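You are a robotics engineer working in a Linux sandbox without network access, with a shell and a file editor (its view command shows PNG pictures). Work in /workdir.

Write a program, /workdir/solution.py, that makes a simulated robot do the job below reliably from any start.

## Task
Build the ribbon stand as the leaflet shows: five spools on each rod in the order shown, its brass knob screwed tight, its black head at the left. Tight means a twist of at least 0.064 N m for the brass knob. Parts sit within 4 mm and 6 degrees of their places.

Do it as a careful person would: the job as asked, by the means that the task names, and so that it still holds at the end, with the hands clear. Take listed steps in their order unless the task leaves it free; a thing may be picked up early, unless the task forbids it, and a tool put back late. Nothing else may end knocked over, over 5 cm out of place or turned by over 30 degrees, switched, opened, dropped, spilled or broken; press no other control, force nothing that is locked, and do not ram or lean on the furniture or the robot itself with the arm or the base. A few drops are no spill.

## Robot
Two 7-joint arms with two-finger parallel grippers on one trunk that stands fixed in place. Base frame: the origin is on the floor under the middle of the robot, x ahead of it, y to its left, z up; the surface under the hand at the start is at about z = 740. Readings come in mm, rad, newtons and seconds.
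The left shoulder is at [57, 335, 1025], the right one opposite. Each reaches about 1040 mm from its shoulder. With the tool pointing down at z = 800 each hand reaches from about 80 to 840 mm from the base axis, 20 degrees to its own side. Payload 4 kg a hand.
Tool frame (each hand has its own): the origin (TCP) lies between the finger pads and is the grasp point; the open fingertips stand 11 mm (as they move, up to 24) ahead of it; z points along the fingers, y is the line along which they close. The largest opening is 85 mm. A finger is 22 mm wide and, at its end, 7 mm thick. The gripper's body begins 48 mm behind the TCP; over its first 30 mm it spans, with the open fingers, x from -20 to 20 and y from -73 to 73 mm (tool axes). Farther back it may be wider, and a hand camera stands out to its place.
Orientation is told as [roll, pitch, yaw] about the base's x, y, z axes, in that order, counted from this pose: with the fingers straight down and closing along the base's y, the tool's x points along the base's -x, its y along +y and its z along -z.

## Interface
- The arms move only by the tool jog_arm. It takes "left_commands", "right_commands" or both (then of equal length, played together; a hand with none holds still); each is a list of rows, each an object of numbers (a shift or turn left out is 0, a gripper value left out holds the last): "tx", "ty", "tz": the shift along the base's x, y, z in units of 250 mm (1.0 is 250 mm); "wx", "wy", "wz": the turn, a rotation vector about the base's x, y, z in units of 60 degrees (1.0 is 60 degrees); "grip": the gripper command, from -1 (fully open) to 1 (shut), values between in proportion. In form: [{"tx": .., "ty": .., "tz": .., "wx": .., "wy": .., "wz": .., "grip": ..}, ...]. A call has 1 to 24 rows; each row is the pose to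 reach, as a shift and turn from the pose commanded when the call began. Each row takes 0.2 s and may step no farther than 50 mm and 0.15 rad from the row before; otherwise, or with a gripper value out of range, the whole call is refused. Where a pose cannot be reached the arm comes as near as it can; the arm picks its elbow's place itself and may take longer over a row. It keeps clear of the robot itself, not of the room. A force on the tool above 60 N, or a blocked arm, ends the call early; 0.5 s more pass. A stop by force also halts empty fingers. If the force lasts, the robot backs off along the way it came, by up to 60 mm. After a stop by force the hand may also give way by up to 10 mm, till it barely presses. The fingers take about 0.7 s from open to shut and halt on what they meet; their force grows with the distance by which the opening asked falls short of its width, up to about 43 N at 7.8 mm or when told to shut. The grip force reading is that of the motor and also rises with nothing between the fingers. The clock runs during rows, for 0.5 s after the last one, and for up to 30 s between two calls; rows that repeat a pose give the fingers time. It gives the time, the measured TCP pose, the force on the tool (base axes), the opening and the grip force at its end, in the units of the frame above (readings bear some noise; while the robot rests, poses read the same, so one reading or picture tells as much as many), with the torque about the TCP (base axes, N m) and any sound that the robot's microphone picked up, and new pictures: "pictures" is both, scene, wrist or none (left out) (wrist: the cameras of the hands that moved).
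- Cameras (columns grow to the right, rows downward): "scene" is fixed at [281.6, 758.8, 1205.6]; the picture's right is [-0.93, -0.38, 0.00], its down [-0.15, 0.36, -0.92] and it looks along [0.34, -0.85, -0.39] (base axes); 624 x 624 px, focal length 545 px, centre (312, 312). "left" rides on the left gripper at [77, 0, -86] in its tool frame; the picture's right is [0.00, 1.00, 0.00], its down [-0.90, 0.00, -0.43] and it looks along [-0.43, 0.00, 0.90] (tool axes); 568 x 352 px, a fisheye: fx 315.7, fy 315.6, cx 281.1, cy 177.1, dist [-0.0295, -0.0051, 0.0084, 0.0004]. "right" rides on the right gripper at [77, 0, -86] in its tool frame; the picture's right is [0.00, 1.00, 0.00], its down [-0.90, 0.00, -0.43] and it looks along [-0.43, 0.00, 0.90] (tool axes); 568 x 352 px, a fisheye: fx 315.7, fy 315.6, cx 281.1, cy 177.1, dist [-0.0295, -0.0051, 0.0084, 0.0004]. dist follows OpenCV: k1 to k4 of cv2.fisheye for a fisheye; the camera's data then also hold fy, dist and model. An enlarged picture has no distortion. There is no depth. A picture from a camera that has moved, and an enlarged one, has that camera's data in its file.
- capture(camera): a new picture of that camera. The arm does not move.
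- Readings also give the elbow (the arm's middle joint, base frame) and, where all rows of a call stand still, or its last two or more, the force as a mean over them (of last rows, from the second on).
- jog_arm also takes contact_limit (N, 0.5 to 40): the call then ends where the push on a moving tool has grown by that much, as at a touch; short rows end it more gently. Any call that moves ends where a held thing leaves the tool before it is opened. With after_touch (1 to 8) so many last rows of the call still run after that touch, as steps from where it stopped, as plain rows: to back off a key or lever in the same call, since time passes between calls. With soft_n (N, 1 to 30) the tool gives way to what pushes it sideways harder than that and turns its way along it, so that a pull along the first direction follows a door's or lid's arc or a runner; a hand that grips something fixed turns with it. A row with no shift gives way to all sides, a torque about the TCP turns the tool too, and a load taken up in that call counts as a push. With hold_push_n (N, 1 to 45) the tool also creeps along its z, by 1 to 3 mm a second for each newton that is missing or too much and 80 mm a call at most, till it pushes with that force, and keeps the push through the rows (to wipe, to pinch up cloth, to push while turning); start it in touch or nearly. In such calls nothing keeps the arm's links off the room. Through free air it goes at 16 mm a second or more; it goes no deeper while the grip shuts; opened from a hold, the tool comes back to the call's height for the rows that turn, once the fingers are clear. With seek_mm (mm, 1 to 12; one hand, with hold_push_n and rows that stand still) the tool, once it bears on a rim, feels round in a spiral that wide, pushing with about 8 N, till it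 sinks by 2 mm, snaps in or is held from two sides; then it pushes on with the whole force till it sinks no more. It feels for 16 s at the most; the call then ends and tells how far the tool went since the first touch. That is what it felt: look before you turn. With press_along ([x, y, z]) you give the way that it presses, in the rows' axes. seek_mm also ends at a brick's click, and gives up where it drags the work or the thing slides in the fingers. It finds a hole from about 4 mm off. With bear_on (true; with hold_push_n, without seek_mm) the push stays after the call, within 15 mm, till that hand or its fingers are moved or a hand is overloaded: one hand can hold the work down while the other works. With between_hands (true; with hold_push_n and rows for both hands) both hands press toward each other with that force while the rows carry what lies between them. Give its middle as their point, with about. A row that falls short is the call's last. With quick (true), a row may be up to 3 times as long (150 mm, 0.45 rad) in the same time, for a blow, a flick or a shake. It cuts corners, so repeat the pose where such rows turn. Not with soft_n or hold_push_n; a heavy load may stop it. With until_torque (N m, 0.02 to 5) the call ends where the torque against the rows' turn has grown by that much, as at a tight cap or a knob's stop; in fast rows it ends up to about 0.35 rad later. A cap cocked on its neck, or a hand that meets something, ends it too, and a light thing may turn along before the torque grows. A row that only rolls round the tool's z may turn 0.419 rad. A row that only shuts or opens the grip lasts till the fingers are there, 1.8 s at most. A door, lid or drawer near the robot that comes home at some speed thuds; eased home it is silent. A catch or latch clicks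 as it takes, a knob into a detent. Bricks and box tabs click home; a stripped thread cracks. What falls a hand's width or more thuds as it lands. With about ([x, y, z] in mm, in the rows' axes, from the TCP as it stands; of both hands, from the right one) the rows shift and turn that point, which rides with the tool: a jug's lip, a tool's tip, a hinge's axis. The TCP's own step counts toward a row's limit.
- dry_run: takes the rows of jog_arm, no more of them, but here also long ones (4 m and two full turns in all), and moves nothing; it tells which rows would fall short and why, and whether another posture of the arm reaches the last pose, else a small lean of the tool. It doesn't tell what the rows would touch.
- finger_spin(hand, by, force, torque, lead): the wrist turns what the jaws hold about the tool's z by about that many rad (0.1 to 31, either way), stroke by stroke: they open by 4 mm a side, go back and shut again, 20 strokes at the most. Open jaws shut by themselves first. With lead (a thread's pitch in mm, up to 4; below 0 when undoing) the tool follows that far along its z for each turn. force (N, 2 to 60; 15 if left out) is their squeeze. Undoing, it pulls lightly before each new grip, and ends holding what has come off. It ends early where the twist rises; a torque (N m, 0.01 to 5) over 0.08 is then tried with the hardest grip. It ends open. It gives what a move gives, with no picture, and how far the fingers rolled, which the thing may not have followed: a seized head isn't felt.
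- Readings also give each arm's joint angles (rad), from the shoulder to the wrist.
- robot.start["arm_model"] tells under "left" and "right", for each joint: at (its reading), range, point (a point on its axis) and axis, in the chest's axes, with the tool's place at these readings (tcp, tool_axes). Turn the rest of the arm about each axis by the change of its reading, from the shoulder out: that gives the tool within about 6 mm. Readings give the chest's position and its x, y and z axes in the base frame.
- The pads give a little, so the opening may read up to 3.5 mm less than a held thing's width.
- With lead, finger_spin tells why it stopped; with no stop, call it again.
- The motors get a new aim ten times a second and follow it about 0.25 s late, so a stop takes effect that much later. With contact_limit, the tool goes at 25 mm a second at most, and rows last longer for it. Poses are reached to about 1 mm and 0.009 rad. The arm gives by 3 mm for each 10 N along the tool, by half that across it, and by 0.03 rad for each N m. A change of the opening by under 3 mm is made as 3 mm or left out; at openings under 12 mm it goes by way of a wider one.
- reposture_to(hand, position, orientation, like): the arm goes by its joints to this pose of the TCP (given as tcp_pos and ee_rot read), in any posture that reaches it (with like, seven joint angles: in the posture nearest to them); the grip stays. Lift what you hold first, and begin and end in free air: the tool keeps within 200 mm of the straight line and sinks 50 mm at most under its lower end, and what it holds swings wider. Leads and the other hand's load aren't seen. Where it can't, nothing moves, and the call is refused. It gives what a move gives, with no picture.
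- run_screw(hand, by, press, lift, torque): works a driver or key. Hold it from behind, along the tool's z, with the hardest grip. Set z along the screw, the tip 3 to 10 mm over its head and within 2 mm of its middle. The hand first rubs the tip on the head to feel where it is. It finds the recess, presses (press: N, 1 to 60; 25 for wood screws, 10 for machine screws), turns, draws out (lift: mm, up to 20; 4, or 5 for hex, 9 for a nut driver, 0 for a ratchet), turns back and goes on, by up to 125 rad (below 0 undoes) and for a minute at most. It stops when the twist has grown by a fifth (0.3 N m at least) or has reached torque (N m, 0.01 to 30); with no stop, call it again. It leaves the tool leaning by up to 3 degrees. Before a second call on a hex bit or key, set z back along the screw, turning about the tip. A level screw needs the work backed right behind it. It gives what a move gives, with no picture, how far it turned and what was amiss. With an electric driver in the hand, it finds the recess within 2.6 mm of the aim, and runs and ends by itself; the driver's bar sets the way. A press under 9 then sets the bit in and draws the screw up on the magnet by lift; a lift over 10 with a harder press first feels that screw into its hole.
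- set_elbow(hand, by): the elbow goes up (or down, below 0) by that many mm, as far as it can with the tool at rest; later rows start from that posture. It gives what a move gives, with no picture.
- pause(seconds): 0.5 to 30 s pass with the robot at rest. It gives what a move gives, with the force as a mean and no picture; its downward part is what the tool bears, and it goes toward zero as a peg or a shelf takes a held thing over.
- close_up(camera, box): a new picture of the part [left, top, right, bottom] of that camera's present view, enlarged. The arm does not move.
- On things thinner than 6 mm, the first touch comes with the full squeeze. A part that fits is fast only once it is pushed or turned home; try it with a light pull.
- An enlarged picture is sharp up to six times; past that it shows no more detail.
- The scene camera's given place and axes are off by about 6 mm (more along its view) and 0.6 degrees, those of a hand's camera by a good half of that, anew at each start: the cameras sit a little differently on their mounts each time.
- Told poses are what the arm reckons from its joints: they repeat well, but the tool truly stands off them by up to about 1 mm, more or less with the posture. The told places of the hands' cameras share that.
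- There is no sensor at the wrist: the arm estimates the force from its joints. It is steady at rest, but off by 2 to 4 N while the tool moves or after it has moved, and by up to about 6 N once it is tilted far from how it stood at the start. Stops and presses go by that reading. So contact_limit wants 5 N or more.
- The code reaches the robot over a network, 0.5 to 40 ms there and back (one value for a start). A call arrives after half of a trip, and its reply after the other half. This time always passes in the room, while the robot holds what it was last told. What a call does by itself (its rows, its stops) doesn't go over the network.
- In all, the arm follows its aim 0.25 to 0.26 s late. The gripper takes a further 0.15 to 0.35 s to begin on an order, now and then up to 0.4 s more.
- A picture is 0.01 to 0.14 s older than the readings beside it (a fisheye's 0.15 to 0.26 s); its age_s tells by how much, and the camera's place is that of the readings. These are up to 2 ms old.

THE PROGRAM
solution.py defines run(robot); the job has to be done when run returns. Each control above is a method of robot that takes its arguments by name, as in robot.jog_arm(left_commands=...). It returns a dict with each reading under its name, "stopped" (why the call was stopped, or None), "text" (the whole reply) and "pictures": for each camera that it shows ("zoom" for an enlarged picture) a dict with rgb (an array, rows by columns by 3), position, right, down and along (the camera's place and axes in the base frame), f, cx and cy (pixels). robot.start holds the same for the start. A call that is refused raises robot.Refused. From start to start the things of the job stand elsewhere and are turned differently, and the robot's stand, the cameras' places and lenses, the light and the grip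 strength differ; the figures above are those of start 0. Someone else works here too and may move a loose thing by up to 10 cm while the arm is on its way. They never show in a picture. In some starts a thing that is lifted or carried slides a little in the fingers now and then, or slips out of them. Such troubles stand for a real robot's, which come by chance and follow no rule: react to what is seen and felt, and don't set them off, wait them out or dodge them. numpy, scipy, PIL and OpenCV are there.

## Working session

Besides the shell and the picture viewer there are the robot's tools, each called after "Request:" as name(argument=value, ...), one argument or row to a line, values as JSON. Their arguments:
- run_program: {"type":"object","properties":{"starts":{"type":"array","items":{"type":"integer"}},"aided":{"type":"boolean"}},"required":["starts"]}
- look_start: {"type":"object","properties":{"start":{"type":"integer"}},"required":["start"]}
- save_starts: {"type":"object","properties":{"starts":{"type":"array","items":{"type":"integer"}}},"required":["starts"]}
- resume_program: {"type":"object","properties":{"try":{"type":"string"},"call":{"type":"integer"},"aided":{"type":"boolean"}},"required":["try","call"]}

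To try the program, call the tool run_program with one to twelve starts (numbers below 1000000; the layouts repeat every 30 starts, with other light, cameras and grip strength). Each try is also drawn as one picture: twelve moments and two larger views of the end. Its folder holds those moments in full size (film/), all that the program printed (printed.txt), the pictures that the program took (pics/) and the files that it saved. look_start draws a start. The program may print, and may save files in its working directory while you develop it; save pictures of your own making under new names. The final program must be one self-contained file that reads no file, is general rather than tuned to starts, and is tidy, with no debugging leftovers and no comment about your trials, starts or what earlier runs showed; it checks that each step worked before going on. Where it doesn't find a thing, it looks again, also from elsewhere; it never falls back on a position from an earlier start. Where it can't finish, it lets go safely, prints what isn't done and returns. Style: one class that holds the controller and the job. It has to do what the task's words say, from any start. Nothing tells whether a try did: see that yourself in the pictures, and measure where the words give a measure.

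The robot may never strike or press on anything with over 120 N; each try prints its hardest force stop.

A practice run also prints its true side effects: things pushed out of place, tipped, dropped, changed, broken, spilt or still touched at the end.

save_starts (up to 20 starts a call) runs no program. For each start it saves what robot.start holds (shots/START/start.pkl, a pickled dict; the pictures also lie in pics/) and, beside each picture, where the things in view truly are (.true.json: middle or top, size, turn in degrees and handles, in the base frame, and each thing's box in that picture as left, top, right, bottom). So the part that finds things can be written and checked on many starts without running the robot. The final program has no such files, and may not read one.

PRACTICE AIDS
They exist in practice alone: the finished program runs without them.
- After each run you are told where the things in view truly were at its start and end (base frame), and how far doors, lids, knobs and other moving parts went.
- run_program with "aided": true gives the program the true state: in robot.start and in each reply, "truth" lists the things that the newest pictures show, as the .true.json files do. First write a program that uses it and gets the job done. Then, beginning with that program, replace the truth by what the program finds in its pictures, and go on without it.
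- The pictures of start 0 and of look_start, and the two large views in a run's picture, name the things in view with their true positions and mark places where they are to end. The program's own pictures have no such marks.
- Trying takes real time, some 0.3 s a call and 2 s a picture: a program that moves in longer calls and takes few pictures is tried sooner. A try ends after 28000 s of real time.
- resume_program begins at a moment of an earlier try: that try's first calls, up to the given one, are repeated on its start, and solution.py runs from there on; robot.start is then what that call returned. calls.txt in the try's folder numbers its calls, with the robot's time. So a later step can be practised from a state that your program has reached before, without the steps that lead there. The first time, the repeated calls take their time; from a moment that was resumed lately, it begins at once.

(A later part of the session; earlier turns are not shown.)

```bash
cd /workdir && sed -n 519,538p src/00_head.py && cat src/10_eyes.py src/12_find.py
```

```text
    def tool(self, hand):
        T = pose(self.reading[hand + "_tcp_pos"])
        T[:3, :3] = Rotation.from_euler("xyz", self.reading[hand + "_ee_rot"]).as_matrix() * (-1, 1, -1)
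        return T

    def joints(self, hand):
        return self.reading[hand + "_joint angles"]

    def opening(self, hand):
        return self.reading[hand + "_width"]

    def standing(self):
        """The things whose places are known and which aren't in a hand."""
        return [thing for thing in self.things if thing.T is not None and not (self.held and thing is self.held.thing)]

    def solids(self, *left_out):
        """All that is known to stand on the table."""
        things = [thing for thing in self.things if thing.T is not None and not any(thing is t for t in left_out)]
        return self.fixtures + [solid for thing in things for solid in placed(thing.T, shape_of(thing).solids)]

    # ---- Cameras

    def view(self, hand):
        """A hand camera's newest picture, with the fingers in front of it and its colours relative to the mat."""
        picture = self.reading["pictures"][hand]
        told = pose(picture["position"])
        told[:3, :3] = np.transpose([picture["right"], picture["down"], picture["along"]])
        view = SimpleNamespace(hand=hand, told=told, lens=picture, rgb=picture["rgb"].astype(np.float32),
                               tool=self.tool(hand), fingers=placed(self.tool(hand), hand_solids(self.opening(hand))[5:]))
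        view.blind = np.zeros(view.rgb.shape[:2], np.uint8)
        load = self.held.thing if self.held and hand == self.hand else None
        for T, half, _ in view.fingers + (placed(load.T, shape_of(load).solids) if load else []):
            corners = apply(T, grid(*[(-h - 1, h + 1) for h in half]))
            cv2.fillConvexPoly(view.blind, cv2.convexHull(self.project(view, corners).astype(np.int32)), 1)
        seen = self.sample(view, grid(np.arange(350, 850, 8), np.arange(-560, 520, 8), TABLE))
        seen = seen[np.isfinite(seen[:, 0])]
        if hand in self.mat:
            seen = seen[np.abs(unit(seen) - unit(self.mat[hand])).max(1) < 0.03]
        mat = np.median(seen, axis=0) if len(seen) > 20 else self.mat.get(hand, np.full(3, 170.0))
        self.mat.setdefault(hand, mat)
        view.rgb /= mat.astype(np.float32)
        view.ceiling = 255 / mat
        return view

    def camera(self, view):
        return view.told @ self.mount[view.hand]

    def project(self, view, points):
        T, lens = self.camera(view), view.lens
        v = (points - T[:3, 3]) @ T[:3, :3]
        r = np.maximum(length(v[..., :2]), 1e-6)
        angle = np.minimum(np.arctan2(r, v[..., 2]), 1.4)
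        spread = angle * np.polyval([*lens["dist"][::-1], 1], angle ** 2)
        return v[..., :2] * (spread / r)[..., None] * (lens["f"], lens["fy"]) + (lens["cx"] - 0.5, lens["cy"] - 0.5)

    @staticmethod
    def in_frame(view, pixels):
        return ((pixels > 2) & (pixels < np.array(view.blind.shape[::-1]) - 3)).all(-1)

    def sample(self, view, points):
        """The colours seen toward these points, NaN where the picture doesn't show them."""
        pixels = self.project(view, points)
        seen = self.in_frame(view, pixels)
        seen[seen] = view.blind[tuple(np.rint(pixels[seen]).astype(int).T[::-1])] == 0
        colours = np.full(points.shape, np.nan, np.float32)
        colours[seen] = self.colours(view, pixels[seen])
        return colours

    @staticmethod
    def colours(view, pixels):
        at = np.moveaxis(pixels[..., ::-1], -1, 0)
        return np.stack([map_coordinates(view.rgb[..., c], at, order=1, mode="nearest") for c in range(3)], -1)

    # ---- Fitting a part's edges to pictures

    def visible_edges(self, view, form, T, others):
        """Points and tangents, in the part's frame, of the outlines and markings that this view shows."""
        eye = apply(inverse(T), self.camera(view)[:3, 3])
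        facing = np.einsum("nij,nj->in", form.edges[:, 2:4], unit(eye - form.edges[:, 0]))
        shows = facing.min(0) > length(form.edges[:, 4])
        centre, axis, radius = form.flanks[:, 0], form.flanks[:, 1], length(form.flanks[:, 2])[:, None]
        aside = unit(np.cross(axis, eye - centre))
        away = np.cross(aside, axis)
        sine = np.minimum(radius / ((eye - centre) * away).sum(1, keepdims=True), 1)
        edges = np.concatenate([form.edges[shows, :2]] + [
            np.stack([centre + radius * (sine * away + s * np.sqrt(1 - sine ** 2) * aside), axis], 1) for s in (-1, 1)])
        sight = unit(eye - edges[:, 0])
        keep = (np.abs((edges[:, 1] * sight).sum(1)) < 0.985) & self.in_frame(view, self.project(view, apply(T, edges[:, 0])))
        edges, sight = edges[keep], sight[keep]
        steps = np.minimum(np.r_[2:40:2, 40:260:4], length(eye - edges[:, 0])[:, None] - 25)
        rays = edges[:, None, 0] + sight[:, None] * steps[..., None]
        keep = gap(form.solids, rays, 2.0).min(1) > -0.5
        keep &= gap(list(others) + view.fingers * bool(form.solids), apply(T, rays), 2.0).min(1) > 0.5
        return edges[keep]

    def combs(self, models, T, frame, steps, reach):
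        """What a short line across each edge sample shows.

        That is the contrast along it, how each step moves the edge on it, its pixels per mm, and whether it is all glare.
        """
        contrast, slope, scale, glare = [], [], [], []
        for view, model in models:
            points = model[:, 0]
            pixels = self.project(view, apply(T, points))
            along = unit(self.project(view, apply(T, points + 0.1 * model[:, 1])) - pixels)
            normal = along[:, ::-1] * (1, -1)
            comb = pixels[:, None] + np.arange(-reach - 0.75, reach + 0.8, 0.5)[:, None] * normal[:, None]
            colours = sum(self.colours(view, comb + s * along[:, None]) for s in (-0.6, 0.6)) / 2
            contrast.append(length(colours[:, 3:] - colours[:, :-3]))
            glare.append((colours > 0.88 * view.ceiling).all((1, 2)))
            moved = self.project(view, apply(np.array([shifted(T, frame, 0.01 * step) for step in steps]), points))
            slope.append(100 * ((moved - pixels) * normal).sum(2).T)
            scale.append(view.lens["f"] / length(apply(T, points) - view.told[:3, 3]))
        return map(np.concatenate, (contrast, slope, scale, glare))

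    @staticmethod
    def best_shift(contrast, slope, span):
        """Coarse search, over the three freedoms that show most, for the shift that meets the strongest edges."""
        moves = np.abs(slope).mean(0) * span
        tries = np.zeros((1, slope.shape[1]))
        for k in np.argsort(-moves)[:3]:
            count = int(min(moves[k] * 1.5, 7))
            values = span * np.arange(-count, count + 1) / max(count, 1)
            tries = (tries[:, None] + values[:, None] * np.eye(slope.shape[1])[k]).reshape(-1, slope.shape[1])
        wide = 2 * int(moves.max() / 7) + 1
        contrast = cv2.blur(cv2.dilate(np.minimum(contrast, 0.35), np.ones((1, wide), np.uint8)), (3, 1))
        at = np.rint(2 * tries @ slope.T).astype(int) + contrast.shape[1] // 2
        inside = np.clip(at, 0, contrast.shape[1] - 1)
        met = contrast[np.arange(len(slope)), inside] * (at == inside)
        return tries[np.argmax(met.mean(1) * (1 - 0.03 * (tries ** 2).sum(1)))]

    def fit(self, views, form, T, slack, others=(), frame=None):
        """Moves a shape till its edges lie on those of the pictures.

        slack tells how far off the pose may be, in mm and rad along and about the axes of the frame, which are
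        level if none is given. Returns the pose and the share of its visible edges that were found, which is NaN
        if too few are in view.
        """
        if frame is None:
            frame = pose(apply(T, np.mean(form.edges[:, 0], axis=0)))
        steps = np.diag(slack)[np.flatnonzero(slack)]
        start, x = T, np.zeros(len(steps))
        for stage, (span, reach) in enumerate(((1, 40), (0.25, 12), (0, 3), (0, 2), (0, 2))):
            if stage in (0, 2):
                models = [(view, self.visible_edges(view, form, T, others)) for view in views]
                models = [(view, model) for view, model in models if len(model) > 10]
            if not models:
                return start, np.nan
            contrast, slope, scale, glare = self.combs(models, T, frame, steps, reach)
            if span:
                x = x + self.best_shift(contrast, slope, span)
            else:
                peak = contrast[:, 1:-1].argmax(1) + 1
                before, top, after = (contrast[np.arange(len(peak)), peak + k] for k in (-1, 0, 1))
                found = (top >= before) & (top >= after) & (top > 0.07)
                miss = peak / 2 - reach + 0.25 * (before - after) / np.minimum(before - 2 * top + after, -1e-6) * found
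                allowed, change = np.maximum(1 if len(views) == 1 else 1.4, 0.5 * scale), 0 * x
                for width in (2.0, 1.0, 0.6, 0.6):
                    weight = found * np.minimum(top / 0.2, 1) / (1 + ((miss - slope @ change) / allowed / width) ** 2) ** 2
                    weighted = slope.T * weight / allowed ** 2
                    change = np.linalg.solve(weighted @ slope + np.eye(len(x)), weighted @ miss - x)
                x = x + change
            T = shifted(start, frame, x @ steps)
        return T, np.average(found & (np.abs(miss - slope @ change) < allowed), weights=1 - 0.7 * (glare & ~found))

    def locate(self, views, thing, T, reach=7):
        """Fits a thing that rests near this pose. Its height is known, so a fitted one only takes up camera errors."""
        fitted, share = self.fit(views, shape_of(thing), T, (reach, reach, 1, 0, 0, 0.009 * reach * has_yaw(thing, T)),
                                 self.solids(thing))
        return raised(fitted, T[2, 3] - fitted[2, 3]), share

    @staticmethod
    def best(fits):
        return max(fits, key=lambda fit: np.nan_to_num(fit[1]))

    # ---- Finding the parts

    def candidates(self, views, lie, area, count):
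        """The poses in this area (x range, y range) that best meet the marks of a part that lies so."""
        rest, turns, least, marks = lie
        cell = 3.0 if turns else 2.0
        half = int(max(length(points[:, :2]).max() for _, _, points in marks) / cell) + 2
        xs, ys = (np.arange(low - half * cell, high + half * cell, cell) for low, high in area)
        layers = {}
        for z in {z for _, _, points in marks for z in points[:, 2]}:
            colours = np.array([self.sample(view, grid(xs, ys, TABLE + z).reshape(len(xs), -1, 3)) for view in views])
            for name in {name for name, _, points in marks if z in points[:, 2]}:
                shown = trait(name, colours)
                seen = np.isfinite(shown)
                fused = (np.where(seen, shown, 1).min(0) if name.startswith("solid")
                         else np.nansum(shown, axis=0) / np.maximum(seen.sum(0), 1))
                layers[name, z] = np.where(seen.any(0), fused, 1.0 if name == "light" else 0.3).astype(np.float32)
        yaws = np.radians(np.arange(-turns, turns + 1, 5))
        scores = np.zeros((len(yaws), len(xs), len(ys)), np.float32)
        for score, yaw in zip(scores, yaws):
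            kernels = {key: np.zeros((2 * half + 1, 2 * half + 1), np.float32) for key in layers}
            for name, weight, points in marks:
                cells = np.rint(apply(yawed(0, 0, 0, yaw), points)[:, :2] / cell).astype(int) + half
                for (i, j), z in zip(cells, points[:, 2]):
                    kernels[name, z][i, j] += weight / len(points)
            score += sum(cv2.filter2D(layers[key], -1, kernels[key]) for key in layers)
        best = np.pad(scores.max(0)[half:-half, half:-half], half)
        best[gap(self.solids(), grid(xs, ys, TABLE + max(z for _, z in layers)), 2.0).reshape(best.shape) < 1] = 0
        found = []
        while len(found) < count and best.max() > least:
            i, j = np.unravel_index(best.argmax(), best.shape)
            found.append(yawed(xs[i], ys[j], TABLE, yaws[scores[:, i, j].argmax()]) @ rest)
            cv2.circle(best, (int(j), int(i)), int(24 / cell), 0, -1)
        return found

    def ribbon(self, views, T):
        """The name of the colour that a spool shows upward, or None if it doesn't look like a spool.

        The cameras cut off what is brighter than the white rims, so the known colours are cut off alike.
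        """
        def colours(view, points):
            seen = self.sample(view, apply(T, points))
            return seen[np.isfinite(seen[:, 0])]

        side = 26 * T[2, :3] + grid([-3, 0, 3], [-3, 0, 3], [8, 11, 14])
        seen = [(colours(view, rings([14, 18], 22)), colours(view, rings([8.4, 24], 22))) if T[2, 2] > 0.5
                else (colours(view, side), view.ceiling[None]) for view in views]
        seen = [(band, rims) for band, rims in seen if len(band) and len(rims)]
        if sum(len(band) for band, _ in seen) < 10:
            return None
        white = np.median(np.concatenate([rims for _, rims in seen]), axis=0)
        if white.min() < 0.75 or white.min() < 0.72 * white.max():
            return None
        gains, misses = np.linspace(0.8, 1.2, 9), 0
        for band, rims in seen:
            shades = np.minimum(np.array(list(RIBBONS.values()))[:, None] * gains[:, None], np.percentile(rims, 65, axis=0))
            misses += len(band) * (length(shades - np.median(band, axis=0)) + 0.3 * np.abs(gains - 1)).min(1)
        return list(RIBBONS)[misses.argmin()]

    def shows_hole(self, views, T):
        """Whether most views show a dark spot at this pose's origin, as the underside of a knob has."""
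        votes = [(inner.min() < 0.6 * np.median(outer)) - 0.5 for inner, outer in (
            [self.sample(view, apply(T, rings(radii, 0)))[:, 0] for radii in ([0, 1.5], [7])] for view in views)
            if np.isfinite(outer).all()]
        return sum(votes) > 0

    def calibrate(self, views):
        """Finds how the hand cameras sit on their mounts: from spools and slots in several views, and the fingers."""
        sights, marks, far, near = [], [], [], []
        for view in views:
            for T in self.candidates([view], LIES["spool"][0], BENCH, 12):
                T, share = self.fit([view], SHAPES["spool"], T, (3, 3, 0, 0, 0, 0))
                if share > 0.7 and self.ribbon([view], T):
                    sights.append((view, apply(T, 22 * UP), 22))
        for T in self.candidates(views, LIES["base"][0], BENCH, 1):
            for view in views:
                seen, share = self.fit([view], SHAPES["base"], T, (8, 8, 4, 0, 0, 0.06))
                slots = apply(seen, [(x, y, 0) for x, y, _ in SLOTS])
                if share > 0.6:
                    sights += [(view, slot, 18) for slot in slots[np.isfinite(self.sample(view, slots)[:, 0])]]
        for view, point, height in sights:
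            same = [k for k, mark in enumerate(marks) if length(mark - point) < 20]
            if not same:
                marks.append(np.r_[point[:2], TABLE + height])
            far.append((view, same[0] if same else len(marks) - 1, self.project(view, point)))
        marks = np.reshape(marks, (-1, 3))

        def misses(x):
            self.mount = {hand: pose(3 * v[:3], 0.006 * v[3:]) for hand, v in zip(SIDE, np.split(x[:12], 2))}
            points = marks + np.c_[x[12:].reshape(-1, 2), np.zeros(len(marks))]
            return np.concatenate([x[:12]] + [2 * (self.project(view, points[k]) - pixel) for view, k, pixel in far]
                                  + [2 * (self.project(view, pads) - pixels).ravel() for view, pads, pixels in near])

        x = least_squares(misses, np.zeros(12 + 2 * len(marks)), loss="soft_l1").x
        misses(x)
        pads = grid([0], [-43, 43], [-20, 8])
        for view in views:
            T, share = self.fit([view], SHAPES["fingers"], view.tool, (3, 3, 3, 0, 0, 0), frame=view.tool)
            if share > 0.85:
                near.append((view, apply(view.tool, pads), self.project(view, apply(T, pads))))
        misses(least_squares(misses, x, loss="soft_l1").x)

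    def find_leaflet(self, views):
        """Notes where the leaflet leans behind the parts, so that the hands keep off it."""
        form = SHAPES["leaflet"]
        fits = [self.fit(views, form, T, (18, 18, 0, 0, 0, 0.06), frame=pose(apply(T, (-148, 0, 0))))
                for T in self.candidates(views, LIES["leaflet"][0], ((650, 1000), (-350, 350)), 8)]
        fits = [(T, share) for T, share in fits if gap(self.solids(), apply(T, skin(form.solids))).min() > -5]
        if fits:
            self.fixtures += placed(self.best(fits)[0], form.solids)

    @staticmethod
    def lies(thing):
        """How a thing may lie. A rod that stands with parts on it is known by the topmost of them."""
        if thing.kind == "rod" and thing.parts:
            top = thing.parts[-1]
            _, _, least, marks = LIES[top.kind][0]
            return [(pose(), 0, 0.7 * least, [(name, weight, apply(top.T, at)) for name, weight, at in marks])]
        return [(rest, turns, least * (0.5 if thing.parts else 1), marks) for rest, turns, least, marks in LIES[thing.kind]]

    def missing(self):
        return [thing for thing in self.things if thing.T is None]

    def lose(self, thing, *guesses):
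        thing.guesses, thing.T = [*guesses, thing.T], None
        self.search_due = True

    def fit_fallen(self, views, thing, T):
        """Fits a fallen thing. A large one may have come to rest with one side on something else."""
        form, slack = shape_of(thing), (6, 6, 4, 0.15, 0.15, 0.2)
        T, share = self.fit(views, form, T, slack)
        for lean, least in ((0.25, 0.35), (0, 0.5), (0, 0.6)) if thing.kind in ("panel", "rod") else ():
            if least < share < 0.88:
                leans = [shifted(T, pose(middle(thing, T)), np.r_[0, 0, 0, turn]) for turn in circle(lean, 6 * (lean > 0))]
                starts = [T] + [raised(L, depth(form, L)) for L in leans]
                T, share = self.best([(T, share)] + [self.fit(views, form, start, slack) for start in starts])
        sunk = depth(form, T)
        shown = any(self.in_frame(view, self.project(view, middle(thing, T))) for view in views)
        return raised(T, sunk * (sunk > -3)), share * (shown and sunk < 4)

    def sighting(self, views, thing, T, fallen=False, others=()):
        """Fits a thing near this pose. Returns the pose and the credit that the fit deserves."""
        ribbons = [(thing.name, T)] if thing.kind == "spool" else [
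            (spool.name, T @ spool.T) for spool in spools_on(thing) if T[2, 2] < 0.5]
        if 2 * sum(self.ribbon(views, at) == name for name, at in ribbons) < len(ribbons):
            return T, 0
        slack = (10, 10, 0, 0, 0, 0.1) if has_yaw(thing, T) else (6, 6, 0, 0, 0, 0)
        T, share = self.fit_fallen(views, thing, T) if fallen else self.fit(views, shape_of(thing), T, slack, others)
        if thing.kind == "knob" and T[2, 2] > 0.9 and self.shows_hole(views, raised(T, 28)):
            return T, 0
        least = 0.4 if len(ribbons) > 1 else 0.55 if fallen else 0.3 if ribbons else 0.5
        return T, (share - 0.06 * fallen) * (share > least)

    def is_new(self, thing, T):
        """Whether a thing seen in this pose is none of those whose places are known."""
        return all(length(middle(other, other.T) - middle(thing, T)) > 20 for other in self.standing()
                   if (other.kind == "panel") == (thing.kind == "panel"))

    def has_room(self, thing, T):
        """Whether a thing could be there, among the others. A panel's foot may be in the rack."""
        solids = placed(T, shape_of(thing).solids)
        points = np.r_[skin(solids), [P[:3, 3] for P, _, _ in solids]]
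        points = points[(points[:, 2] > TABLE + 35) | (thing.kind != "panel" or T[2, 2] < 0.9)]
        return gap(self.solids(), points).min() > -5 and self.is_new(thing, T)

    def detect(self, views, least=0.0):
        """Gives each missing thing the pose at which these views show it best. One that was lost may have fallen."""
        finds, spots = [], {}
        for thing in self.missing() if views else ():
            sightings = [self.sighting(views, thing, T, others=self.solids()) for T in thing.guesses]
            fits = [(T, credit * self.is_new(thing, T)) for T, credit in sightings]
            for fallen in (False, True):
                if fallen and (not thing.guesses or self.best(fits)[1] > 0.85):
                    break
                key, count = (thing.kind, len(thing.parts), fallen), 16 if thing.kind in ("spool", "knob") else 6
                if key not in spots:
                    lies = fallen_lies(thing) if fallen else self.lies(thing)
                    spots[key] = [T for lie in lies for T in self.candidates(views, lie, BENCH, count)]
                sightings = [self.sighting(views, thing, T, fallen) for T in spots[key]]
                fits += [(T, credit) for T, credit in sightings if credit > 0 and self.has_room(thing, T)]
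            finds += [(credit, T, thing) for T, credit in fits if credit > least]
        for _, T, thing in sorted(finds, key=lambda find: -find[0]):
            if thing.T is None and self.is_new(thing, T):
                thing.T = T
```

```bash
cd /workdir && cat src/15_arms.py src/20_plan.py
```

```text
    # ---- Moving the arms

    def follow(self, ways, opening=None, look=False, **options):
        """Leads each hand through its poses, and tells whether that went without a stop."""
        rows = max(map(len, ways.values())) + 2 * look
        ways = {hand: way + way[-1:] * (rows - len(way)) for hand, way in ways.items()}
        for first in range(0, rows, 24):
            commands = {hand + "_commands": self.rows(self.tool(hand), way[first:first + 24], opening)
                        for hand, way in ways.items()}
            self.obey(self.robot.jog_arm, pictures="wrist" if look and first + 24 >= rows else "none",
                      **commands, **options)
            ends = [(self.tool(hand), way[:first + 24][-1]) for hand, way in ways.items()]
            if self.reading["stopped"] or any(apart(*end) > 12 or length(turn_between(*end)) > 0.05 for end in ends):
                return False
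        return True

    @staticmethod
    def rows(start, way, opening):
        rows, last = [], np.zeros(3)
        for T in way:
            turn = turn_between(start, T)
            last = min((turn, turn - 2 * np.pi * unit(turn)), key=lambda v: length(v - last))
            values = np.r_[(T - start)[:3, 3] / 250, last / np.radians(60)]
            rows.append(dict(zip(("tx", "ty", "tz", "wx", "wy", "wz"), values.tolist())))
            if opening is not None:
                rows[-1]["grip"] = float(np.clip(1 - 2 * opening / 85, -1, 1))
        return rows

    def obey(self, control, **arguments):
        """Calls one of the robot's controls and keeps track of what the hand holds."""
        try:
            self.reading = control(**arguments)
        except self.robot.Refused as refusal:
            raise self.Setback(f"the robot refused a move ({refusal})") from refusal
        if self.held:
            thing = self.held.thing
            thing.T = self.tool(self.hand) @ self.held.T
            if "left the tool" in (self.reading["stopped"] or "") or self.opening(self.hand) < self.held.grip.width - 4:
                thing.T[2, 3] = self.held.origin[2, 3]
                self.lose(thing, self.held.goal)
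                self.held = None
                raise self.Setback(f"the {thing.name} slipped out of the fingers")

    def glide(self, goal, pitch=40.0, **options):
        """The working hand goes straight to a pose. Tells whether it got there."""
        return self.follow({self.hand: straight(self.tool(self.hand), goal, pitch)}, **options)

    def glance(self, goal):
        """The working hand goes straight toward a pose, and returns its view from where it got."""
        if not self.glide(goal, 20, look=True):
            self.glide(self.tool(self.hand), look=True)
        return self.view(self.hand)

    def set_opening(self, opening):
        self.follow({self.hand: [self.tool(self.hand)]}, opening)

    def wrist(self, hand, tools):
        return tools[..., :3, 3] - HAND * tools[..., :3, 2] - self.shoulder[hand]

    def twist(self, hand):
        """The twist that the wrist would have with the elbow up, counted on past half a turn as its joints are."""
        tool, joints = self.tool(hand), self.joints(hand)
        swing, _, twist = wrist_joints(self.wrist(hand, tool), tool)
        about = SIDE[hand] * (joints[4] + joints[6]) - swing
        return about + wrap(twist - about)

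    def twist_at(self, hand, tool):
        return wrist_joints(self.wrist(hand, tool), tool)[2]

    def rolled(self, tool, twist):
        """This pose of the working hand, rolled about its own axis till the wrist has this twist."""
        return tool @ yawed(0, 0, 0, twist - self.twist_at(self.hand, tool))

    def way(self, hand, goal, height):
        """Poses that lead straight up or down to a height, across at that height, and on to the goal.

        Across, the wrist's joints turn evenly, so that they don't run into their limits and the wrist doesn't flip,
        and the fingers stay over the table.
        """
        start = self.tool(hand)
        ends = np.array([raised(T, height - T[2, 3]) for T in (start, goal)])
        wrists = within_reach(self.wrist(hand, ends))
        joints = wrist_joints(wrists, ends)
        joints[0, 2] = self.twist(hand) + wrap(joints[0, 2] - self.twist(hand))
        joints = np.clip(joints, (-2.2, 0.35, -2.8), (2.2, 1.8, 2.8))
        count = int(max(apart(*ends) / 12, np.abs(joints[1] - joints[0]).max() / 0.04)) + 2
        wrists = np.linspace(*wrists, count)
        turns = Rotation.from_euler("ZYZ", np.linspace(*joints, count) + (0, 0, np.pi)).as_matrix()
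        tools, front = np.array([ends[0]] * count), min(self.front, *ends[:, 0, 3])
        for _ in range(6):
            short = np.c_[np.maximum(front - tools[:, 0, 3], 0), np.zeros(count), height - tools[:, 2, 3]]
            wrists = within_reach(wrists + 0.6 * short)
            tools[:, :3, :3] = forearm(wrists) @ turns
            tools[:, :3, 3] = self.shoulder[hand] + wrists + HAND * tools[:, :3, 2]
        corners = [start, tools[0]]
        for T, after in zip(tools[1:], tools[2:]):
            if len(straight(corners[-1], after, 45)) > 1:
                corners.append(T)
        corners += [tools[-1], goal]
        return [T for A, B in zip(corners, corners[1:]) if apart(A, B) > 1 or length(turn_between(A, B)) > 0.01
                for T in straight(A, B, 30 if B is goal else 45)] + [goal]

    def load(self):
        """Points all over the held thing, in the tool's frame."""
        return apply(self.held.T, skin(shape_of(self.held.thing).solids)) if self.held else np.zeros((0, 3))

    def overhang(self):
        return length(self.load()).max(initial=20) - 20

    def clear_way(self, goal, opening):
        """The lowest way to the goal that leaves room round the hand and its load; else the roomiest.

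        An empty hand stays high, and so does any hand while a thing is missing.
        """
        start, solids = self.tool(self.hand), self.solids(self.held and self.held.thing)
        points = np.r_[hand_skin(round(max(opening or 0, self.opening(self.hand)))), self.load()]
        wanted = min(25, self.room([start, goal], points, solids) - 1)
        lowest = (min if self.held else max)(start[2, 3], goal[2, 3])
        if (self.missing() or not self.held) and length((goal - start)[:2, 3]) > 80:
            lowest = max(lowest, TABLE + 200 + self.overhang())
        best = -np.inf, None
        for height in np.arange(lowest, max(lowest, TABLE + 380) + 1, 25):
            way = self.way(self.hand, goal, height)
            dense = [T for A, B in zip([start] + way, way) for T in straight(A, B, 14)]
            room = self.room(dense, points, solids)
            if room >= wanted:
                return way
            best = max(best, (room, way), key=lambda option: option[0])
        return best[1]

    def stride(self, way, opening, look):
        """Leads the working hand along a way in stretches, raising the elbow wherever it has drifted aside."""
        for first in range(0, len(way), 12):
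            if abs(self.joints(self.hand)[2]) > 0.6:
                self.obey(self.robot.set_elbow, hand=self.hand, by=200)
            if not self.follow({self.hand: way[first:first + 12]}, opening, look and first + 12 >= len(way)):
                return False
        return True

    def travel(self, goal, opening=None, look=False):
        """Brings the working hand to a pose in free air, if need be in a new posture, and returns its view."""
        for attempt in range(3):
            if attempt == 2 or abs(self.joints(self.hand)[4]) > 2.8 or self.joints(self.hand)[5] < -0.2:
                self.start_afresh()
            if self.stride(self.clear_way(goal, opening), opening, look):
                return self.view(self.hand) if look else None
            if self.reading["stopped"]:
                for thing in self.standing():
                    if length((thing.T - self.tool(self.hand))[:2, 3]) < 150:
                        self.lose(thing)
                raise self.Setback(f"the {self.hand} hand met something on its way")
        self.failed.append(goal)
        raise self.Setback(f"the {self.hand} arm doesn't get there")

    def start_afresh(self):
        """Lifts the hand and leads the arm by its joints, a quarter of the way at a time, to an easy posture."""
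        hand, side = self.hand, SIDE[self.hand]
        self.glide(raised(self.tool(hand), max(0, TABLE + 230 + self.overhang() - self.tool(hand)[2, 3])))
        easy = -side * heading(self.wrist(hand, self.tool(hand))), 0.3, 0, 1.4, 0, 1.4, 0
        for joints in np.linspace(self.joints(hand), easy, 5)[1:]:
            T = pose(self.shoulder[hand])
            for swing, bend, link in zip(joints[:6:2] * (-side, side, side), joints[1::2], (UPPER_ARM, FOREARM, HAND)):
                T = T @ yawed(0, 0, 0, swing) @ pose(turn=(0, bend, 0)) @ pose(link * UP)
            angles = Rotation.from_matrix((T @ yawed(0, 0, 0, side * joints[6]))[:3, :3] * (1, -1, -1)).as_euler("xyz")
            self.obey(self.robot.reposture_to, hand=hand, position=T[:3, 3].tolist(), orientation=angles.tolist(),
                      like=joints.tolist())

    def park(self):
        if apart(self.tool(self.hand), PARKED[self.hand]) > 10:
            self.travel(PARKED[self.hand])

    def use(self, hand):
        if hand != self.hand:
            self.park()
            self.hand = hand

    # ---- Reach and room

    def strain(self, hand, tools):
        """How hard these poses are for the arm with its elbow up: 0 is easy, over 1 is out of reach."""
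        wrist = self.wrist(hand, tools)
        reach, (swing, bend, twist) = length(wrist), np.abs(np.moveaxis(wrist_joints(wrist, tools), -1, 0))
        elbow_out = ((wrist - FOREARM * forearm(wrist)[..., 2])[..., :2] * unit(wrist[..., :2])).sum(-1)
        return np.max([(reach - 560) / 165, (480 - reach) / 170, (240 - elbow_out) / 150, (250 - wrist[..., 0]) / 130,
                       (330 - length((wrist + 2 * self.shoulder[hand] * (0, 1, 0))[..., :2])) / 130,
                       swing / 2.3, (bend - 1.3) / 0.6, (0.85 - bend) / 0.65, (twist / 2.95) ** 3,
                       -SIDE[hand] * tools[..., 1, 3] / 400], axis=0)

    @staticmethod
    def room(tools, points, solids):
        """The least gap that these points, riding with the tool through these poses, leave to solids and table."""
        points = apply(np.asarray(tools), points).reshape(-1, 3)
        return min(gap(solids, points[points[:, 2] < TABLE + 290]).min(initial=30), 6 * (points[:, 2].min() - TABLE))

    def easiest(self, hand, grip, poses, rise, solids):
        """Of these poses of a part the one that is best held with this grasp, as (cost, pose).

        The hand has to get there, open, along its fingers, and with the part from so far above. Poses that
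        have failed before cost more.
        """
        tools = poses @ grip.tool
        backs = np.stack([drawn_back(tools, d) for d in np.linspace(0, grip.run_in, 4)], 1)
        lifts = np.stack([raised(tools, h) for h in np.linspace(0, rise, int(rise / 25) + 2)], 1)
        passed = np.concatenate([backs, lifts], 1)
        strains = self.strain(hand, passed).max(1)
        best = np.inf, None
        for k in np.argsort(strains):
            if strains[k] > 1 or strains[k] ** 2 >= best[0]:
                break
            room = min(self.room(backs[k], hand_skin(grip.opening), solids),
                       self.room(lifts[k], hand_skin(grip.width), solids))
            repeats = sum((np.abs(passed[k] - T) < (0.25, 0.25, 0.25, 15)).all((1, 2)).any() for T in self.failed)
            cost = strains[k] ** 2 + max(0, 1 - room / 20) + 0.7 * repeats
            if room > 4 and cost < best[0]:
                best = cost, poses[k]
        return best

    @staticmethod
    def grips(thing):
        """The grasps that suit a thing as it is now. The base is taken through a free slot or by a panel."""
        if thing.kind != "base":
            return GRASPS[sort_of(thing)]
        panels = [mounted.T for mounted in thing.parts if mounted.kind == "panel"]
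        return ([grip for grip in GRASPS["base"] if all(apart(grip.tool, T) > 60 for T in panels)]
                + [SimpleNamespace(**{**vars(grip), "tool": T @ grip.tool})
                   for T in panels for grip in GRASPS["panel"] if grip.mounts])

    def holds(self, thing, rise, grips):
        """Each way in which a hand can take a thing with one of these grasps: a plan that lacks its goal."""
        for hand, grip in product(SIDE, grips):
            cost, start = self.easiest(hand, grip, thing.T @ TURNS[thing.kind], min(rise, 45), self.solids(thing))
            if start is not None:
                cost += grip.cost + 0.2 * (hand != self.hand)
                yield SimpleNamespace(cost=cost, thing=thing, hand=hand, grip=grip, start=start, goal=None)

    def best_plan(self, holds, goal, rise):
        """The best of these holds to bring its thing to a pose from so far above, or None."""
        best = None
        for hold in sorted(holds, key=lambda hold: hold.cost):
            if best and best.cost < hold.cost:
                break
            cost, end = self.easiest(hold.hand, hold.grip, goal @ TURNS[hold.thing.kind], rise, self.solids(hold.thing))
            if end is not None and (not best or hold.cost + cost < best.cost):
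                best = SimpleNamespace(**{**vars(hold), "cost": hold.cost + cost, "goal": end})
        return best

    def plan(self, things, goal, rise, grips=None):
        """The best way to bring one of these things to a pose, with one of the grasps that mount if none are given."""
        holds = [hold for thing in things
                 for hold in self.holds(thing, rise, grips or [grip for grip in self.grips(thing) if grip.mounts])]
        return self.best_plan(holds, goal, rise)

    def free_places(self, thing, rests):
        """Poses in which a thing could rest clear of all others, the nearest first. The base has to slide there.

        The table is taken to reach little farther to the front than the foremost part stood at the start.
        """
        sliding, start = thing.kind == "base", thing.T
        solids, outline = self.solids(thing), skin(shape_of(thing).solids)
        if sliding:
            places = [pose((x, y, 0)) @ start @ yawed(0, 0, 0, yaw)
                      for x, y, yaw in grid(np.arange(-150, 91, 30), np.arange(-120, 121, 40), np.arange(-4, 5) * 0.35)]
        else:
            places = [pose(p) @ T for p in grid(np.arange(420, 741, 40), np.arange(-400, 401, 40), TABLE) for T in rests]
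        wanted = min(8, gap(solids, apply(start, outline)).min() - 1) if sliding else 28
        for T in sorted(places, key=lambda T: apart(start, T) + 100 * sliding * length(turn_between(start, T))):
            passed = straight(start, T, 15) if sliding else [T]
            inside = apply(T, outline)[:, 0].min() > self.front - (70 if sliding else 30) and T[0, 3] < 741
            if inside and gap(solids, apply(np.array(passed), outline)).min() > wanted:
                yield T

    @staticmethod
    def supposing(thing, T, outlook):
        """What the outlook gives if the thing is in this pose."""
        real, thing.T = thing.T, T
        plan = outlook()
        thing.T = real
        return plan

    def best_move(self, thing, rests, outlook):
        """The plan that moves a thing to a free place where the outlook gives a good plan, or None."""
        options, rise = [], 1 if thing is self.base else 40
        holds = list(self.holds(thing, rise, self.grips(thing)))
        for T in islice(self.free_places(thing, rests), 300 if holds else 0):
            move = self.best_plan(holds, T, rise)
            later = move and self.supposing(thing, T, outlook)
            if later:
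                options.append((later.cost + 0.5 * move.cost + 0.02 * len(options), move))
            if len(options) == 12:
                break
        return min(options, key=lambda option: option[0])[1] if options else None
```

```bash
cd /workdir && cat src/30_job.py
```

```text
    # ---- Knowing where things are

    def survey(self, aside):
        """Both hands look the table over from several places, so far from its middle. Returns their views."""
        views, working = [], self.hand
        for x, tilt, share in ((560, 10, 0.5), (650, 25, 0), (500, 10, 0)):
            ways = {}
            for hand, side in SIDE.items():
                goal = aimed((x, aside * side, TABLE + 300), tilt, -share * self.twist(hand))
                ways[hand] = self.way(hand, goal, max(goal[2, 3], self.tool(hand)[2, 3]))
            if self.follow(ways, 85, look=True):
                views += [self.view(hand) for hand in SIDE]
        self.follow({hand: self.way(hand, PARKED[hand], TABLE + 300) for hand in SIDE if hand != working})
        return views

    def look_round(self):
        views = [self.view(hand) for hand in SIDE] + self.survey(220)
        self.calibrate(views)
        self.detect(views, 0.75)
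        self.find_leaflet(views)
        self.detect(views)
        self.search()
        self.front = min((thing.T[0, 3] for thing in self.standing()), default=self.front)
        for panel in self.known("panel"):
            self.fixtures += placed(panel.T, SHAPES["groove"].solids)

    def look_at(self, point):
        """Views of a spot on the table from three sides."""
        tools, views = raised(pose((*point[:2], TABLE)), self.overhang()) @ LOOKOUTS, []
        if not self.held:
            self.use(min(SIDE, key=lambda hand: self.strain(hand, tools).min() + 0.2 * (hand != self.hand)))
        strains = self.strain(self.hand, tools)
        while len(views) < 3 and strains.min() < 1:
            tool = tools[strains.argmin()]
            views.append(self.travel(tool, None if self.held else 85, look=True))
            strains[length(apply(tools, CAMERA)[:, 0] - apply(tool, CAMERA)) < 100] = 1
        return views

    def review(self, views, least):
        """Finds missing things in these views, and those that the views show to have left their places."""
        self.detect(views, least)
        gone = [thing for thing in self.standing() if self.locate(views, thing, thing.T)[1] < 0.25]
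        if gone and not self.held:
            for thing in gone:
                self.lose(thing)
            self.detect(views, least)

    def search(self):
        """Looks for all that is missing round where it was last seen, and then all over the table."""
        views = []
        if self.missing() and self.held and capped(self.held.thing):
            self.put_back()
        for thing in self.missing():
            if thing.T is None and thing.guesses:
                views += self.look_at(thing.guesses[-1][:3, 3])
                self.review(views, 0.72)
        for aside in (220, 400):
            if self.missing():
                self.put_back()
                self.park()
                views += self.survey(aside)
                self.review(views, 0)
        self.search_due = False

    def known(self, name):
        """The loose things of this name whose places are known."""
        things = [thing for thing in self.things if thing.name == name and thing.T is not None]
        if not things:
            self.search_due = True
            raise self.Setback(f"the {name} is nowhere to be seen")
        return things

    def confirm(self, thing, view):
        """Corrects a thing's pose from a near view; it counts as missing if it isn't where it was."""
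        T, share = self.locate([view], thing, thing.T)
        if not share > 0.7:
            starts = [(thing.T, 1)] + [(pose(p) @ thing.T, 7) for p in circle(12, 8)]
            T, share = self.best([(T, share)] + [self.locate([view], thing, *start) for start in starts])
        found_again = thing.guesses and apart(thing.guesses[-1], thing.T) < 4
        if not share > (0.35 if found_again else 0.55 if thing.kind in ("base", "panel") else 0.45):
            self.lose(thing)
            raise self.Setback(f"the {thing.name} isn't where it was")
        thing.T = T

    # ---- Taking and placing

    def grip(self, thing, grip):
        """Looks at a thing from close by and puts the open fingers round it."""
        self.confirm(thing, self.travel(drawn_back(thing.T @ grip.tool, grip.run_in), grip.opening, look=True))
        tool = thing.T @ grip.tool
        entry = drawn_back(tool, grip.run_in - 10)
        self.follow({self.hand: straight(self.tool(self.hand), entry) + straight(entry, tool, 10)}, contact_limit=10)
        if apart(self.tool(self.hand), tool) > 3:
            self.miss(thing, grip, f"the fingers met something on their way to the {thing.name}")
        if grip.feel:
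            self.glide(drawn_back(tool, -grip.feel), 2, contact_limit=6)

    def squeeze(self, thing, grip):
        self.set_opening(0)
        if abs(self.opening(self.hand) - grip.width) > 3.5:
            self.miss(thing, grip, f"the fingers missed the {thing.name}")

    def miss(self, thing, grip, reason):
        self.failed.append(self.tool(self.hand))
        self.lose(thing)
        self.back_off(grip)
        raise self.Setback(reason)

    def take(self, plan):
        """Grips a thing as planned and, unless it is the base, lifts it."""
        thing, grip = plan.thing, plan.grip
        self.use(plan.hand)
        thing.T = plan.start
        self.grip(thing, grip)
        self.squeeze(thing, grip)
        off = inverse(self.tool(self.hand)) @ thing.T @ grip.tool
        T = pose(off[:3, 3] * (1, 0, 1), turn_between(pose(), off) * (0, 1, 0)) @ inverse(grip.tool)
        self.held = SimpleNamespace(thing=thing, grip=grip, T=T, origin=thing.T, goal=plan.goal, misses=0)
        if thing is not self.base:
            self.glide(raised(self.tool(self.hand), 45), 15)

    def back_off(self, grip):
        """Opens the fingers, draws them back and returns the view from there."""
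        self.held = None
        self.set_opening(grip.opening)
        return self.glance(drawn_back(self.tool(self.hand), grip.run_in))

    def refit(self, view):
        """Finds how the held thing sits in the fingers. Returns how far it has slid, or NaN if that isn't seen."""
        thing, frame = self.held.thing, view.tool
        form, others, wobble = shape_of(thing), self.solids(thing), 0.03 * capped(thing)
        fits = [self.fit([view], form, thing.T, (1, 0.5, 1, 0, 0.008, wobble), others, frame)]
        if not fits[0][1] > 0.9:
            for step, turn in product(grid([0, -7, 7], [0], [0, -7, 7, 14, 21]), (0, 0.05)):
                start = pose(frame[:3, :3] @ step) @ thing.T
                T, share = self.fit([view], form, start, (4, 0.5, 4, 0, turn, wobble), others, frame)
                fits.append((T, share - 0.03 - min(1.5 * abs(turn_between(start, T) @ frame[:3, 1]), 0.08)))
        T, share = self.best(fits)
        if not share > 0.45:
            return np.nan
        slid = apart(T @ inverse(thing.T) @ frame, frame)
        thing.T, self.held.T = T, inverse(frame) @ T
        return slid

    def present(self, T):
        """Brings the held thing to a pose. Returns the view from there and how far the thing had slid."""
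        slides = []
        while len(slides) < 3 and (not slides or slides[-1] > 2.5):
            view = self.travel(T @ inverse(self.held.T), look=True)
            slides.append(self.refit(view))
        return view, sum(slides)

    def lower(self, T, height, force=8):
        """Lowers the held thing to a pose, feeling its way from so far above. Returns how far short it stopped."""
        thing, tool = self.held.thing, T @ inverse(self.held.T)
        above = raised(tool, height)
        self.glide(raised(tool, max(height, thing.T[2, 3] - T[2, 3])), 25)
        self.glide(above, 10)
        self.follow({self.hand: straight(above, tool, 5)}, contact_limit=force)
        return thing.T[2, 3] - T[2, 3]

    def settle(self, T, height, short):
        """Lowers the held thing and tells whether it got to within so much of the pose, allowing for a slide."""
        if self.lower(T, height) > short:
            self.refit(self.glance(self.tool(self.hand)))
        return self.held.thing.T[2, 3] - T[2, 3] <= short

    def insert(self, T):
        """Lowers the held panel into its slots. After two misses it feels round for them."""
        if not self.settle(T, 21, 8) and self.held.misses > 1:
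            self.follow({self.hand: [self.tool(self.hand)] * 2}, hold_push_n=8, seek_mm=5, press_along=[0, 0, -1])
        if self.held.thing.T[2, 3] - T[2, 3] > 5:
            self.withdraw(45, "the panel's tabs don't go into their slots")

    def withdraw(self, height, reason):
        """Lifts the held thing off again after a miss, till it is so high over its goal."""
        self.held.misses += 1
        self.glide(raised(self.tool(self.hand), self.held.goal[2, 3] + height - self.held.thing.T[2, 3]), 15)
        raise self.Setback(reason)

    def let_go(self, T):
        """Lets go of the held thing and sees whether it stays in this pose."""
        thing = self.held.thing
        thing.T = T
        self.confirm(thing, self.back_off(self.held.grip))

    def set_down(self, T):
        """Puts the held thing down and lets go of it."""
        thing, self.held.goal = self.held.thing, T
        if thing is self.base:
            self.glide(T @ inverse(self.held.T), 10)
        else:
            self.present(raised(T, 40))
            if self.racked(T):
                self.insert(T)
            else:
                self.lower(raised(T, -1), 20, 6)
        self.let_go(T)

    def put_back(self):
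        if self.held:
            self.set_down(self.held.origin)

    def racked(self, T):
        return T[2, 2] > 0.9 and gap(self.fixtures, T[:3, 3]) < 0

    def shift(self, thing, outlook):
        """Stands a thing up in a place where the outlook gives a plan, and tells whether there was one.

        A fallen rod with its knob on stays level if that will do. A fallen knob or panel that can't be stood up
        at once is first laid down in a way that allows it.
        """
        def standing_up():
            holds, place = list(self.holds(thing, 40, self.grips(thing))), pose((*thing.T[:2, 3], TABLE))
            return next(filter(None, (self.best_plan(holds, place @ rest, 40) for rest in rests)), None)

        rests = SPINS[::3] @ pose(16 * UP) if thing.kind == "panel" else SPINS[:1]
        flat = SPINS[::3] @ resting(shape_of(thing), (0, -np.copysign(90, thing.T[2, 0]), 0))
        fallen = thing.T[2, 2] < 0.9
        move = fallen and capped(thing) and self.best_move(thing, flat, outlook)
        if not move and not self.racked(thing.T):
            move = self.best_move(thing, rests, outlook)
        if not move and fallen and thing.kind in ("knob", "panel"):
            move = self.best_move(thing, flat, standing_up)
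        if move:
            self.take(move)
            self.set_down(move.goal)
        return bool(move)

    def make_way(self, things, outlook):
        """Moves one of these things, or else one that is in their way, for a better outlook. Tells whether it did."""
        def any_hold():
            return next(self.holds(things[0], 40, self.grips(things[0])), None)

        if any(self.shift(thing, outlook) for thing in things):
            return True
        aim = outlook if any_hold() else any_hold
        others = sorted(self.standing(), key=lambda other: apart(other.T, things[0].T))
        return any(self.supposing(other, raised(other.T, -TABLE), aim) and self.shift(other, aim) for other in others)

    def arrange(self, things, outlook):
        """The plan that the outlook gives for the first of these things, once way has been made for it."""
        for _ in range(5):
            plan = outlook()
            if plan:
                return plan
            if not self.make_way(things, outlook):
                break
        self.lose(things[0])
        raise self.Setback(f"there is no way to handle the {things[0].name} where it is")

    def fetch(self, things, whole, seat, rise):
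        """Takes one of these things so that it can go to its seat on the whole. Returns the seat as it is turned."""
        if self.held:
            thing = self.held.thing
            goal = self.easiest(self.hand, self.held.grip, whole.T @ seat @ TURNS[thing.kind], rise, self.solids(thing))[1]
            hopeful = self.held.grip.mounts and self.held.misses < (6 if thing.kind == "panel" else 2)
            if thing.name == things[0].name and goal is not None and hopeful:
                return inverse(whole.T) @ goal
            self.put_back()
        plan = self.arrange([*things, whole], lambda: self.plan(things, whole.T @ seat, rise))
        self.take(plan)
        return inverse(whole.T) @ plan.goal

    def hover(self, whole, seat, rise, aside=0):
        """Holds the part over its seat, or so far short of it, finds both in the picture and tells how far it slid."""
        view, slid = self.present(raised(whole.T @ seat, rise) @ pose((-aside, 0, 0)))
        self.confirm(whole, view)
        self.held.goal = whole.T @ seat
        if np.isnan(slid) and self.held.thing.kind != "panel":
            self.held.misses += 1
            raise self.Setback(f"the {self.held.thing.name} doesn't sit in the fingers as it should")
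        return slid

    def assemble(self, name, whole, seat, bring):
        """Brings a thing of this name to its seat on the whole, unless one sits there, and counts it as a part.

        Of two alike, one that has strayed goes first, as it may lie in the other's way.
        """
        def seated():
            return [thing for thing in self.standing() if thing.name == name
                    and apart(thing.T @ TURNS[thing.kind], whole.T @ seat).min() < 10
                    and abs(thing.T[:3, 2] @ (whole.T @ seat)[:3, 2]) > 0.95]

        self.known(whole.name)
        if not seated():
            things = self.known(name)
            bring([thing for thing in things if thing.guesses] or things, whole, seat)
        if not seated():
            raise self.Setback(f"the {name} doesn't sit on the {whole.name}")
        thing = seated()[0]
        self.things = [other for other in self.things if other is not thing]
        thing.T = seat
        whole.parts.append(thing)

    # ---- The steps

    def square_up(self, seat):
        """Stands the held panel on the base, beside its slots, and takes a new grip with the fingers round it."""
        beside = self.base.T @ pose(seat[:3, 3] * 0.7 + 16 * UP)
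        self.lower(raised(beside, -10), 30)
        self.set_opening(14)
        self.glide(beside @ self.held.grip.tool, 5)
        self.set_opening(0)
        self.held.T = inverse(self.tool(self.hand)) @ beside
        self.glide(raised(self.tool(self.hand), 29), 10)

    def bring_panel(self, panels, base, seat):
        self.fetch(panels, base, seat, 45)
        if not self.hover(base, seat, 45) < 2.5 or self.held.misses % 2:
            self.square_up(seat)
            self.hover(base, seat, 45)
        self.insert(base.T @ seat)
        self.let_go(base.T @ seat)

    def bring_spool(self, spools, rod, seat):
        rise = 162 - seat[2, 3]
        above = self.fetch(spools, rod, raised(seat, 2), rise)
        self.hover(rod, above, rise, 75)
        if not self.settle(rod.T @ above, rise - 6, 6):
            self.withdraw(rise + 4, f"the {spools[0].name} spool doesn't go down the rod")
        self.let_go(rod.T @ seat)

    def bring_knob(self, knobs, rod, seat):
        pressed = self.fetch(knobs, rod, raised(seat, -2), 25)
        pressed = pressed @ yawed(0, 0, 0, self.twist_at(self.hand, rod.T @ pressed @ inverse(self.held.T)) + 0.45 * STROKE)
        self.hover(rod, pressed, 25, 40)
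        self.lower(rod.T @ pressed, 14, 5)
        self.wind(8)
        self.let_go(rod.T @ seat)

    def bring_rod(self, rods, base, seat):
        seat = self.fetch(rods, base, seat, 55)
        self.hover(base, seat, 55)
        if not self.settle(raised(base.T @ seat, -1), 45, 5):
            self.withdraw(55, "the rod doesn't go into its notches")
        self.let_go(base.T @ seat)

    def choose_rod(self, name, notch, colours):
        """Names the rod that is easier to load and to take up afterwards, and moves it if it has to be."""
        self.put_back()
        rods, knobs, first, (base,) = map(self.known, ("rod", "knob", colours[0], "base"))

        def outlook(rod):
            plans = [self.plan(first, rod.T @ pose(30 * UP), 132)]
            rod.parts = [part("spool", colour, pose((28 + 22 * k) * UP)) for k, colour in enumerate(colours)]
            plans += [self.plan(knobs, rod.T @ pose(146 * UP), 25),
                      self.plan([rod], base.T @ notch, 55, GRASPS["loaded rod"])]
            rod.parts = []
            return SimpleNamespace(cost=sum(plan.cost for plan in plans)) if all(plans) else None

        rod = min(rods, key=lambda rod: getattr(outlook(rod), "cost", np.inf))
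        if not outlook(rod):
            self.shift(rod, lambda: outlook(rod))
        rod.name = name

    def mount_on(self, whole, name, seat, bring):
        self.assemble(name, self.known(whole)[0], seat, bring)

    def roll(self, tool, twist, **options):
        """Rolls the hand about the axis of this tool pose, up to this twist."""
        now = self.twist(self.hand)
        twists = np.r_[now, np.linspace(now, twist, min(int(abs(twist - now) / 0.25) + 2, 21))]
        self.follow({self.hand: [self.rolled(tool, value) for value in twists]}, **options)

    def wind(self, push):
        """Turns the gripped knob as far as the wrist goes, pressing the rod on the table. Returns the push felt."""
        self.roll(self.tool(self.hand), STROKE / 2, hold_push_n=push)
        felt = self.reading[self.hand + "_ft_force"][2]
        self.glide(raised(self.tool(self.hand), 0.55 * push))
        return felt

    def stroke(self, rod, grip):
        """Takes a new grip on the knob, wherever the rod has crept, and screws it on. Returns the push felt."""
        self.roll(rod.T @ grip.tool, -STROKE / 2, look=True)
        self.confirm(rod, self.view(self.hand))
        self.glide(self.rolled(rod.T @ grip.tool, -STROKE / 2))
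        self.squeeze(rod, grip)
        push = self.wind(15)
        self.set_opening(grip.opening)
        knob = rod.parts[-1]
        knob.T = pose(max(SEATED, knob.T[2, 3] - SINK) * UP)
        return push

    def knob_height(self, rod, grip):
        """Backs off the knob and measures from two sides how high it sits, or NaN if that isn't seen."""
        views = [self.back_off(grip)]
        self.confirm(rod, views[0])
        self.roll(self.tool(self.hand), 0, look=True)
        T, share = self.fit(views + [self.view(self.hand)], SHAPES["knob"], rod.T @ pose((SEATED + 1) * UP),
                            (1.5, 1.5, 5, 0, 0, 0))
        return T[2, 3] - TABLE if share > 0.5 else np.nan

    def tighten(self, name):
        """Screws the knob down and two strokes on. The table holds the pressed rod till the knob is tight."""
        self.put_back()
        rod, = self.known(name)
        knob, grip = rod.parts[-1], GRASPS["screwing"]
        hold = self.arrange([rod], lambda: min(self.holds(rod, 1, [grip] * (not has_yaw(rod, rod.T))), default=None,
                                               key=lambda hold: hold.cost + 0.3 * (hold.hand != self.hand)))
        self.use(hold.hand)
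        for leeway in (1.5, 2, 3):
            rod.T = pose((rod.T - hold.start)[:3, 3]) @ hold.start
            self.grip(rod, grip)
            pushes = [self.stroke(rod, grip) for _ in range(round((knob.T[2, 3] - SEATED) / SINK) + 2)]
            height = self.knob_height(rod, grip)
            if min(pushes) > 6 and max(pushes[-2:]) > 12 and height < SEATED + leeway:
                return
            knob.T = pose(np.clip(np.nan_to_num(height), SEATED, STARTED) * UP)
        raise self.Setback("the knob doesn't screw down")

    def steps(self):
        """The leaflet's steps, each as what it does, a method and its arguments."""
        for side, x in (("left", -67), ("right", 67)):
            yield f"setting the {side} panel", self.mount_on, "base", "panel", pose((x, 0, 0)), self.bring_panel
        for rod, (y, z), colours in ROWS:
            notch = pose((-85.2, y, z), (0, np.pi / 2, 0))
            yield f"choosing the {rod}", self.choose_rod, rod, notch, colours
            for k, colour in enumerate(colours):
                yield f"threading the {colour} spool", self.mount_on, rod, colour, pose((28 + 22 * k) * UP), self.bring_spool
            yield f"starting the knob on the {rod}", self.mount_on, rod, "knob", pose(STARTED * UP), self.bring_knob
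            yield f"tightening the knob on the {rod}", self.tighten, rod
            yield f"laying the {rod} into its notches", self.mount_on, "base", rod, notch, self.bring_rod

    def attempt(self, step, *arguments):
        for _ in range(10):
            try:
                if self.search_due:
                    self.search()
                return step(*arguments)
            except self.Setback as setback:
                reason = setback
        raise reason

    def build(self):
        left = list(self.steps())
        try:
            self.look_round()
            while left:
                self.attempt(*left[0][1:])
                del left[0]
        except self.Setback as setback:
            print(f"Stopped, as {setback}. Not done: {', '.join(step[0] for step in left)}.")
        for clear_up in (self.put_back, self.release, self.park):
            try:
                clear_up()
            except self.Setback as setback:
                print(f"While clearing up, {setback}.")

    def release(self):
        """Lowers whatever is still held till it rests on something, and lets go of it."""
        if self.held:
            tool = self.tool(self.hand)
            self.glide(raised(tool, TABLE + 20 - tool[2, 3]), 10, contact_limit=6)
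            self.back_off(self.held.grip)


def run(robot):
    RibbonStand(robot).build()
```

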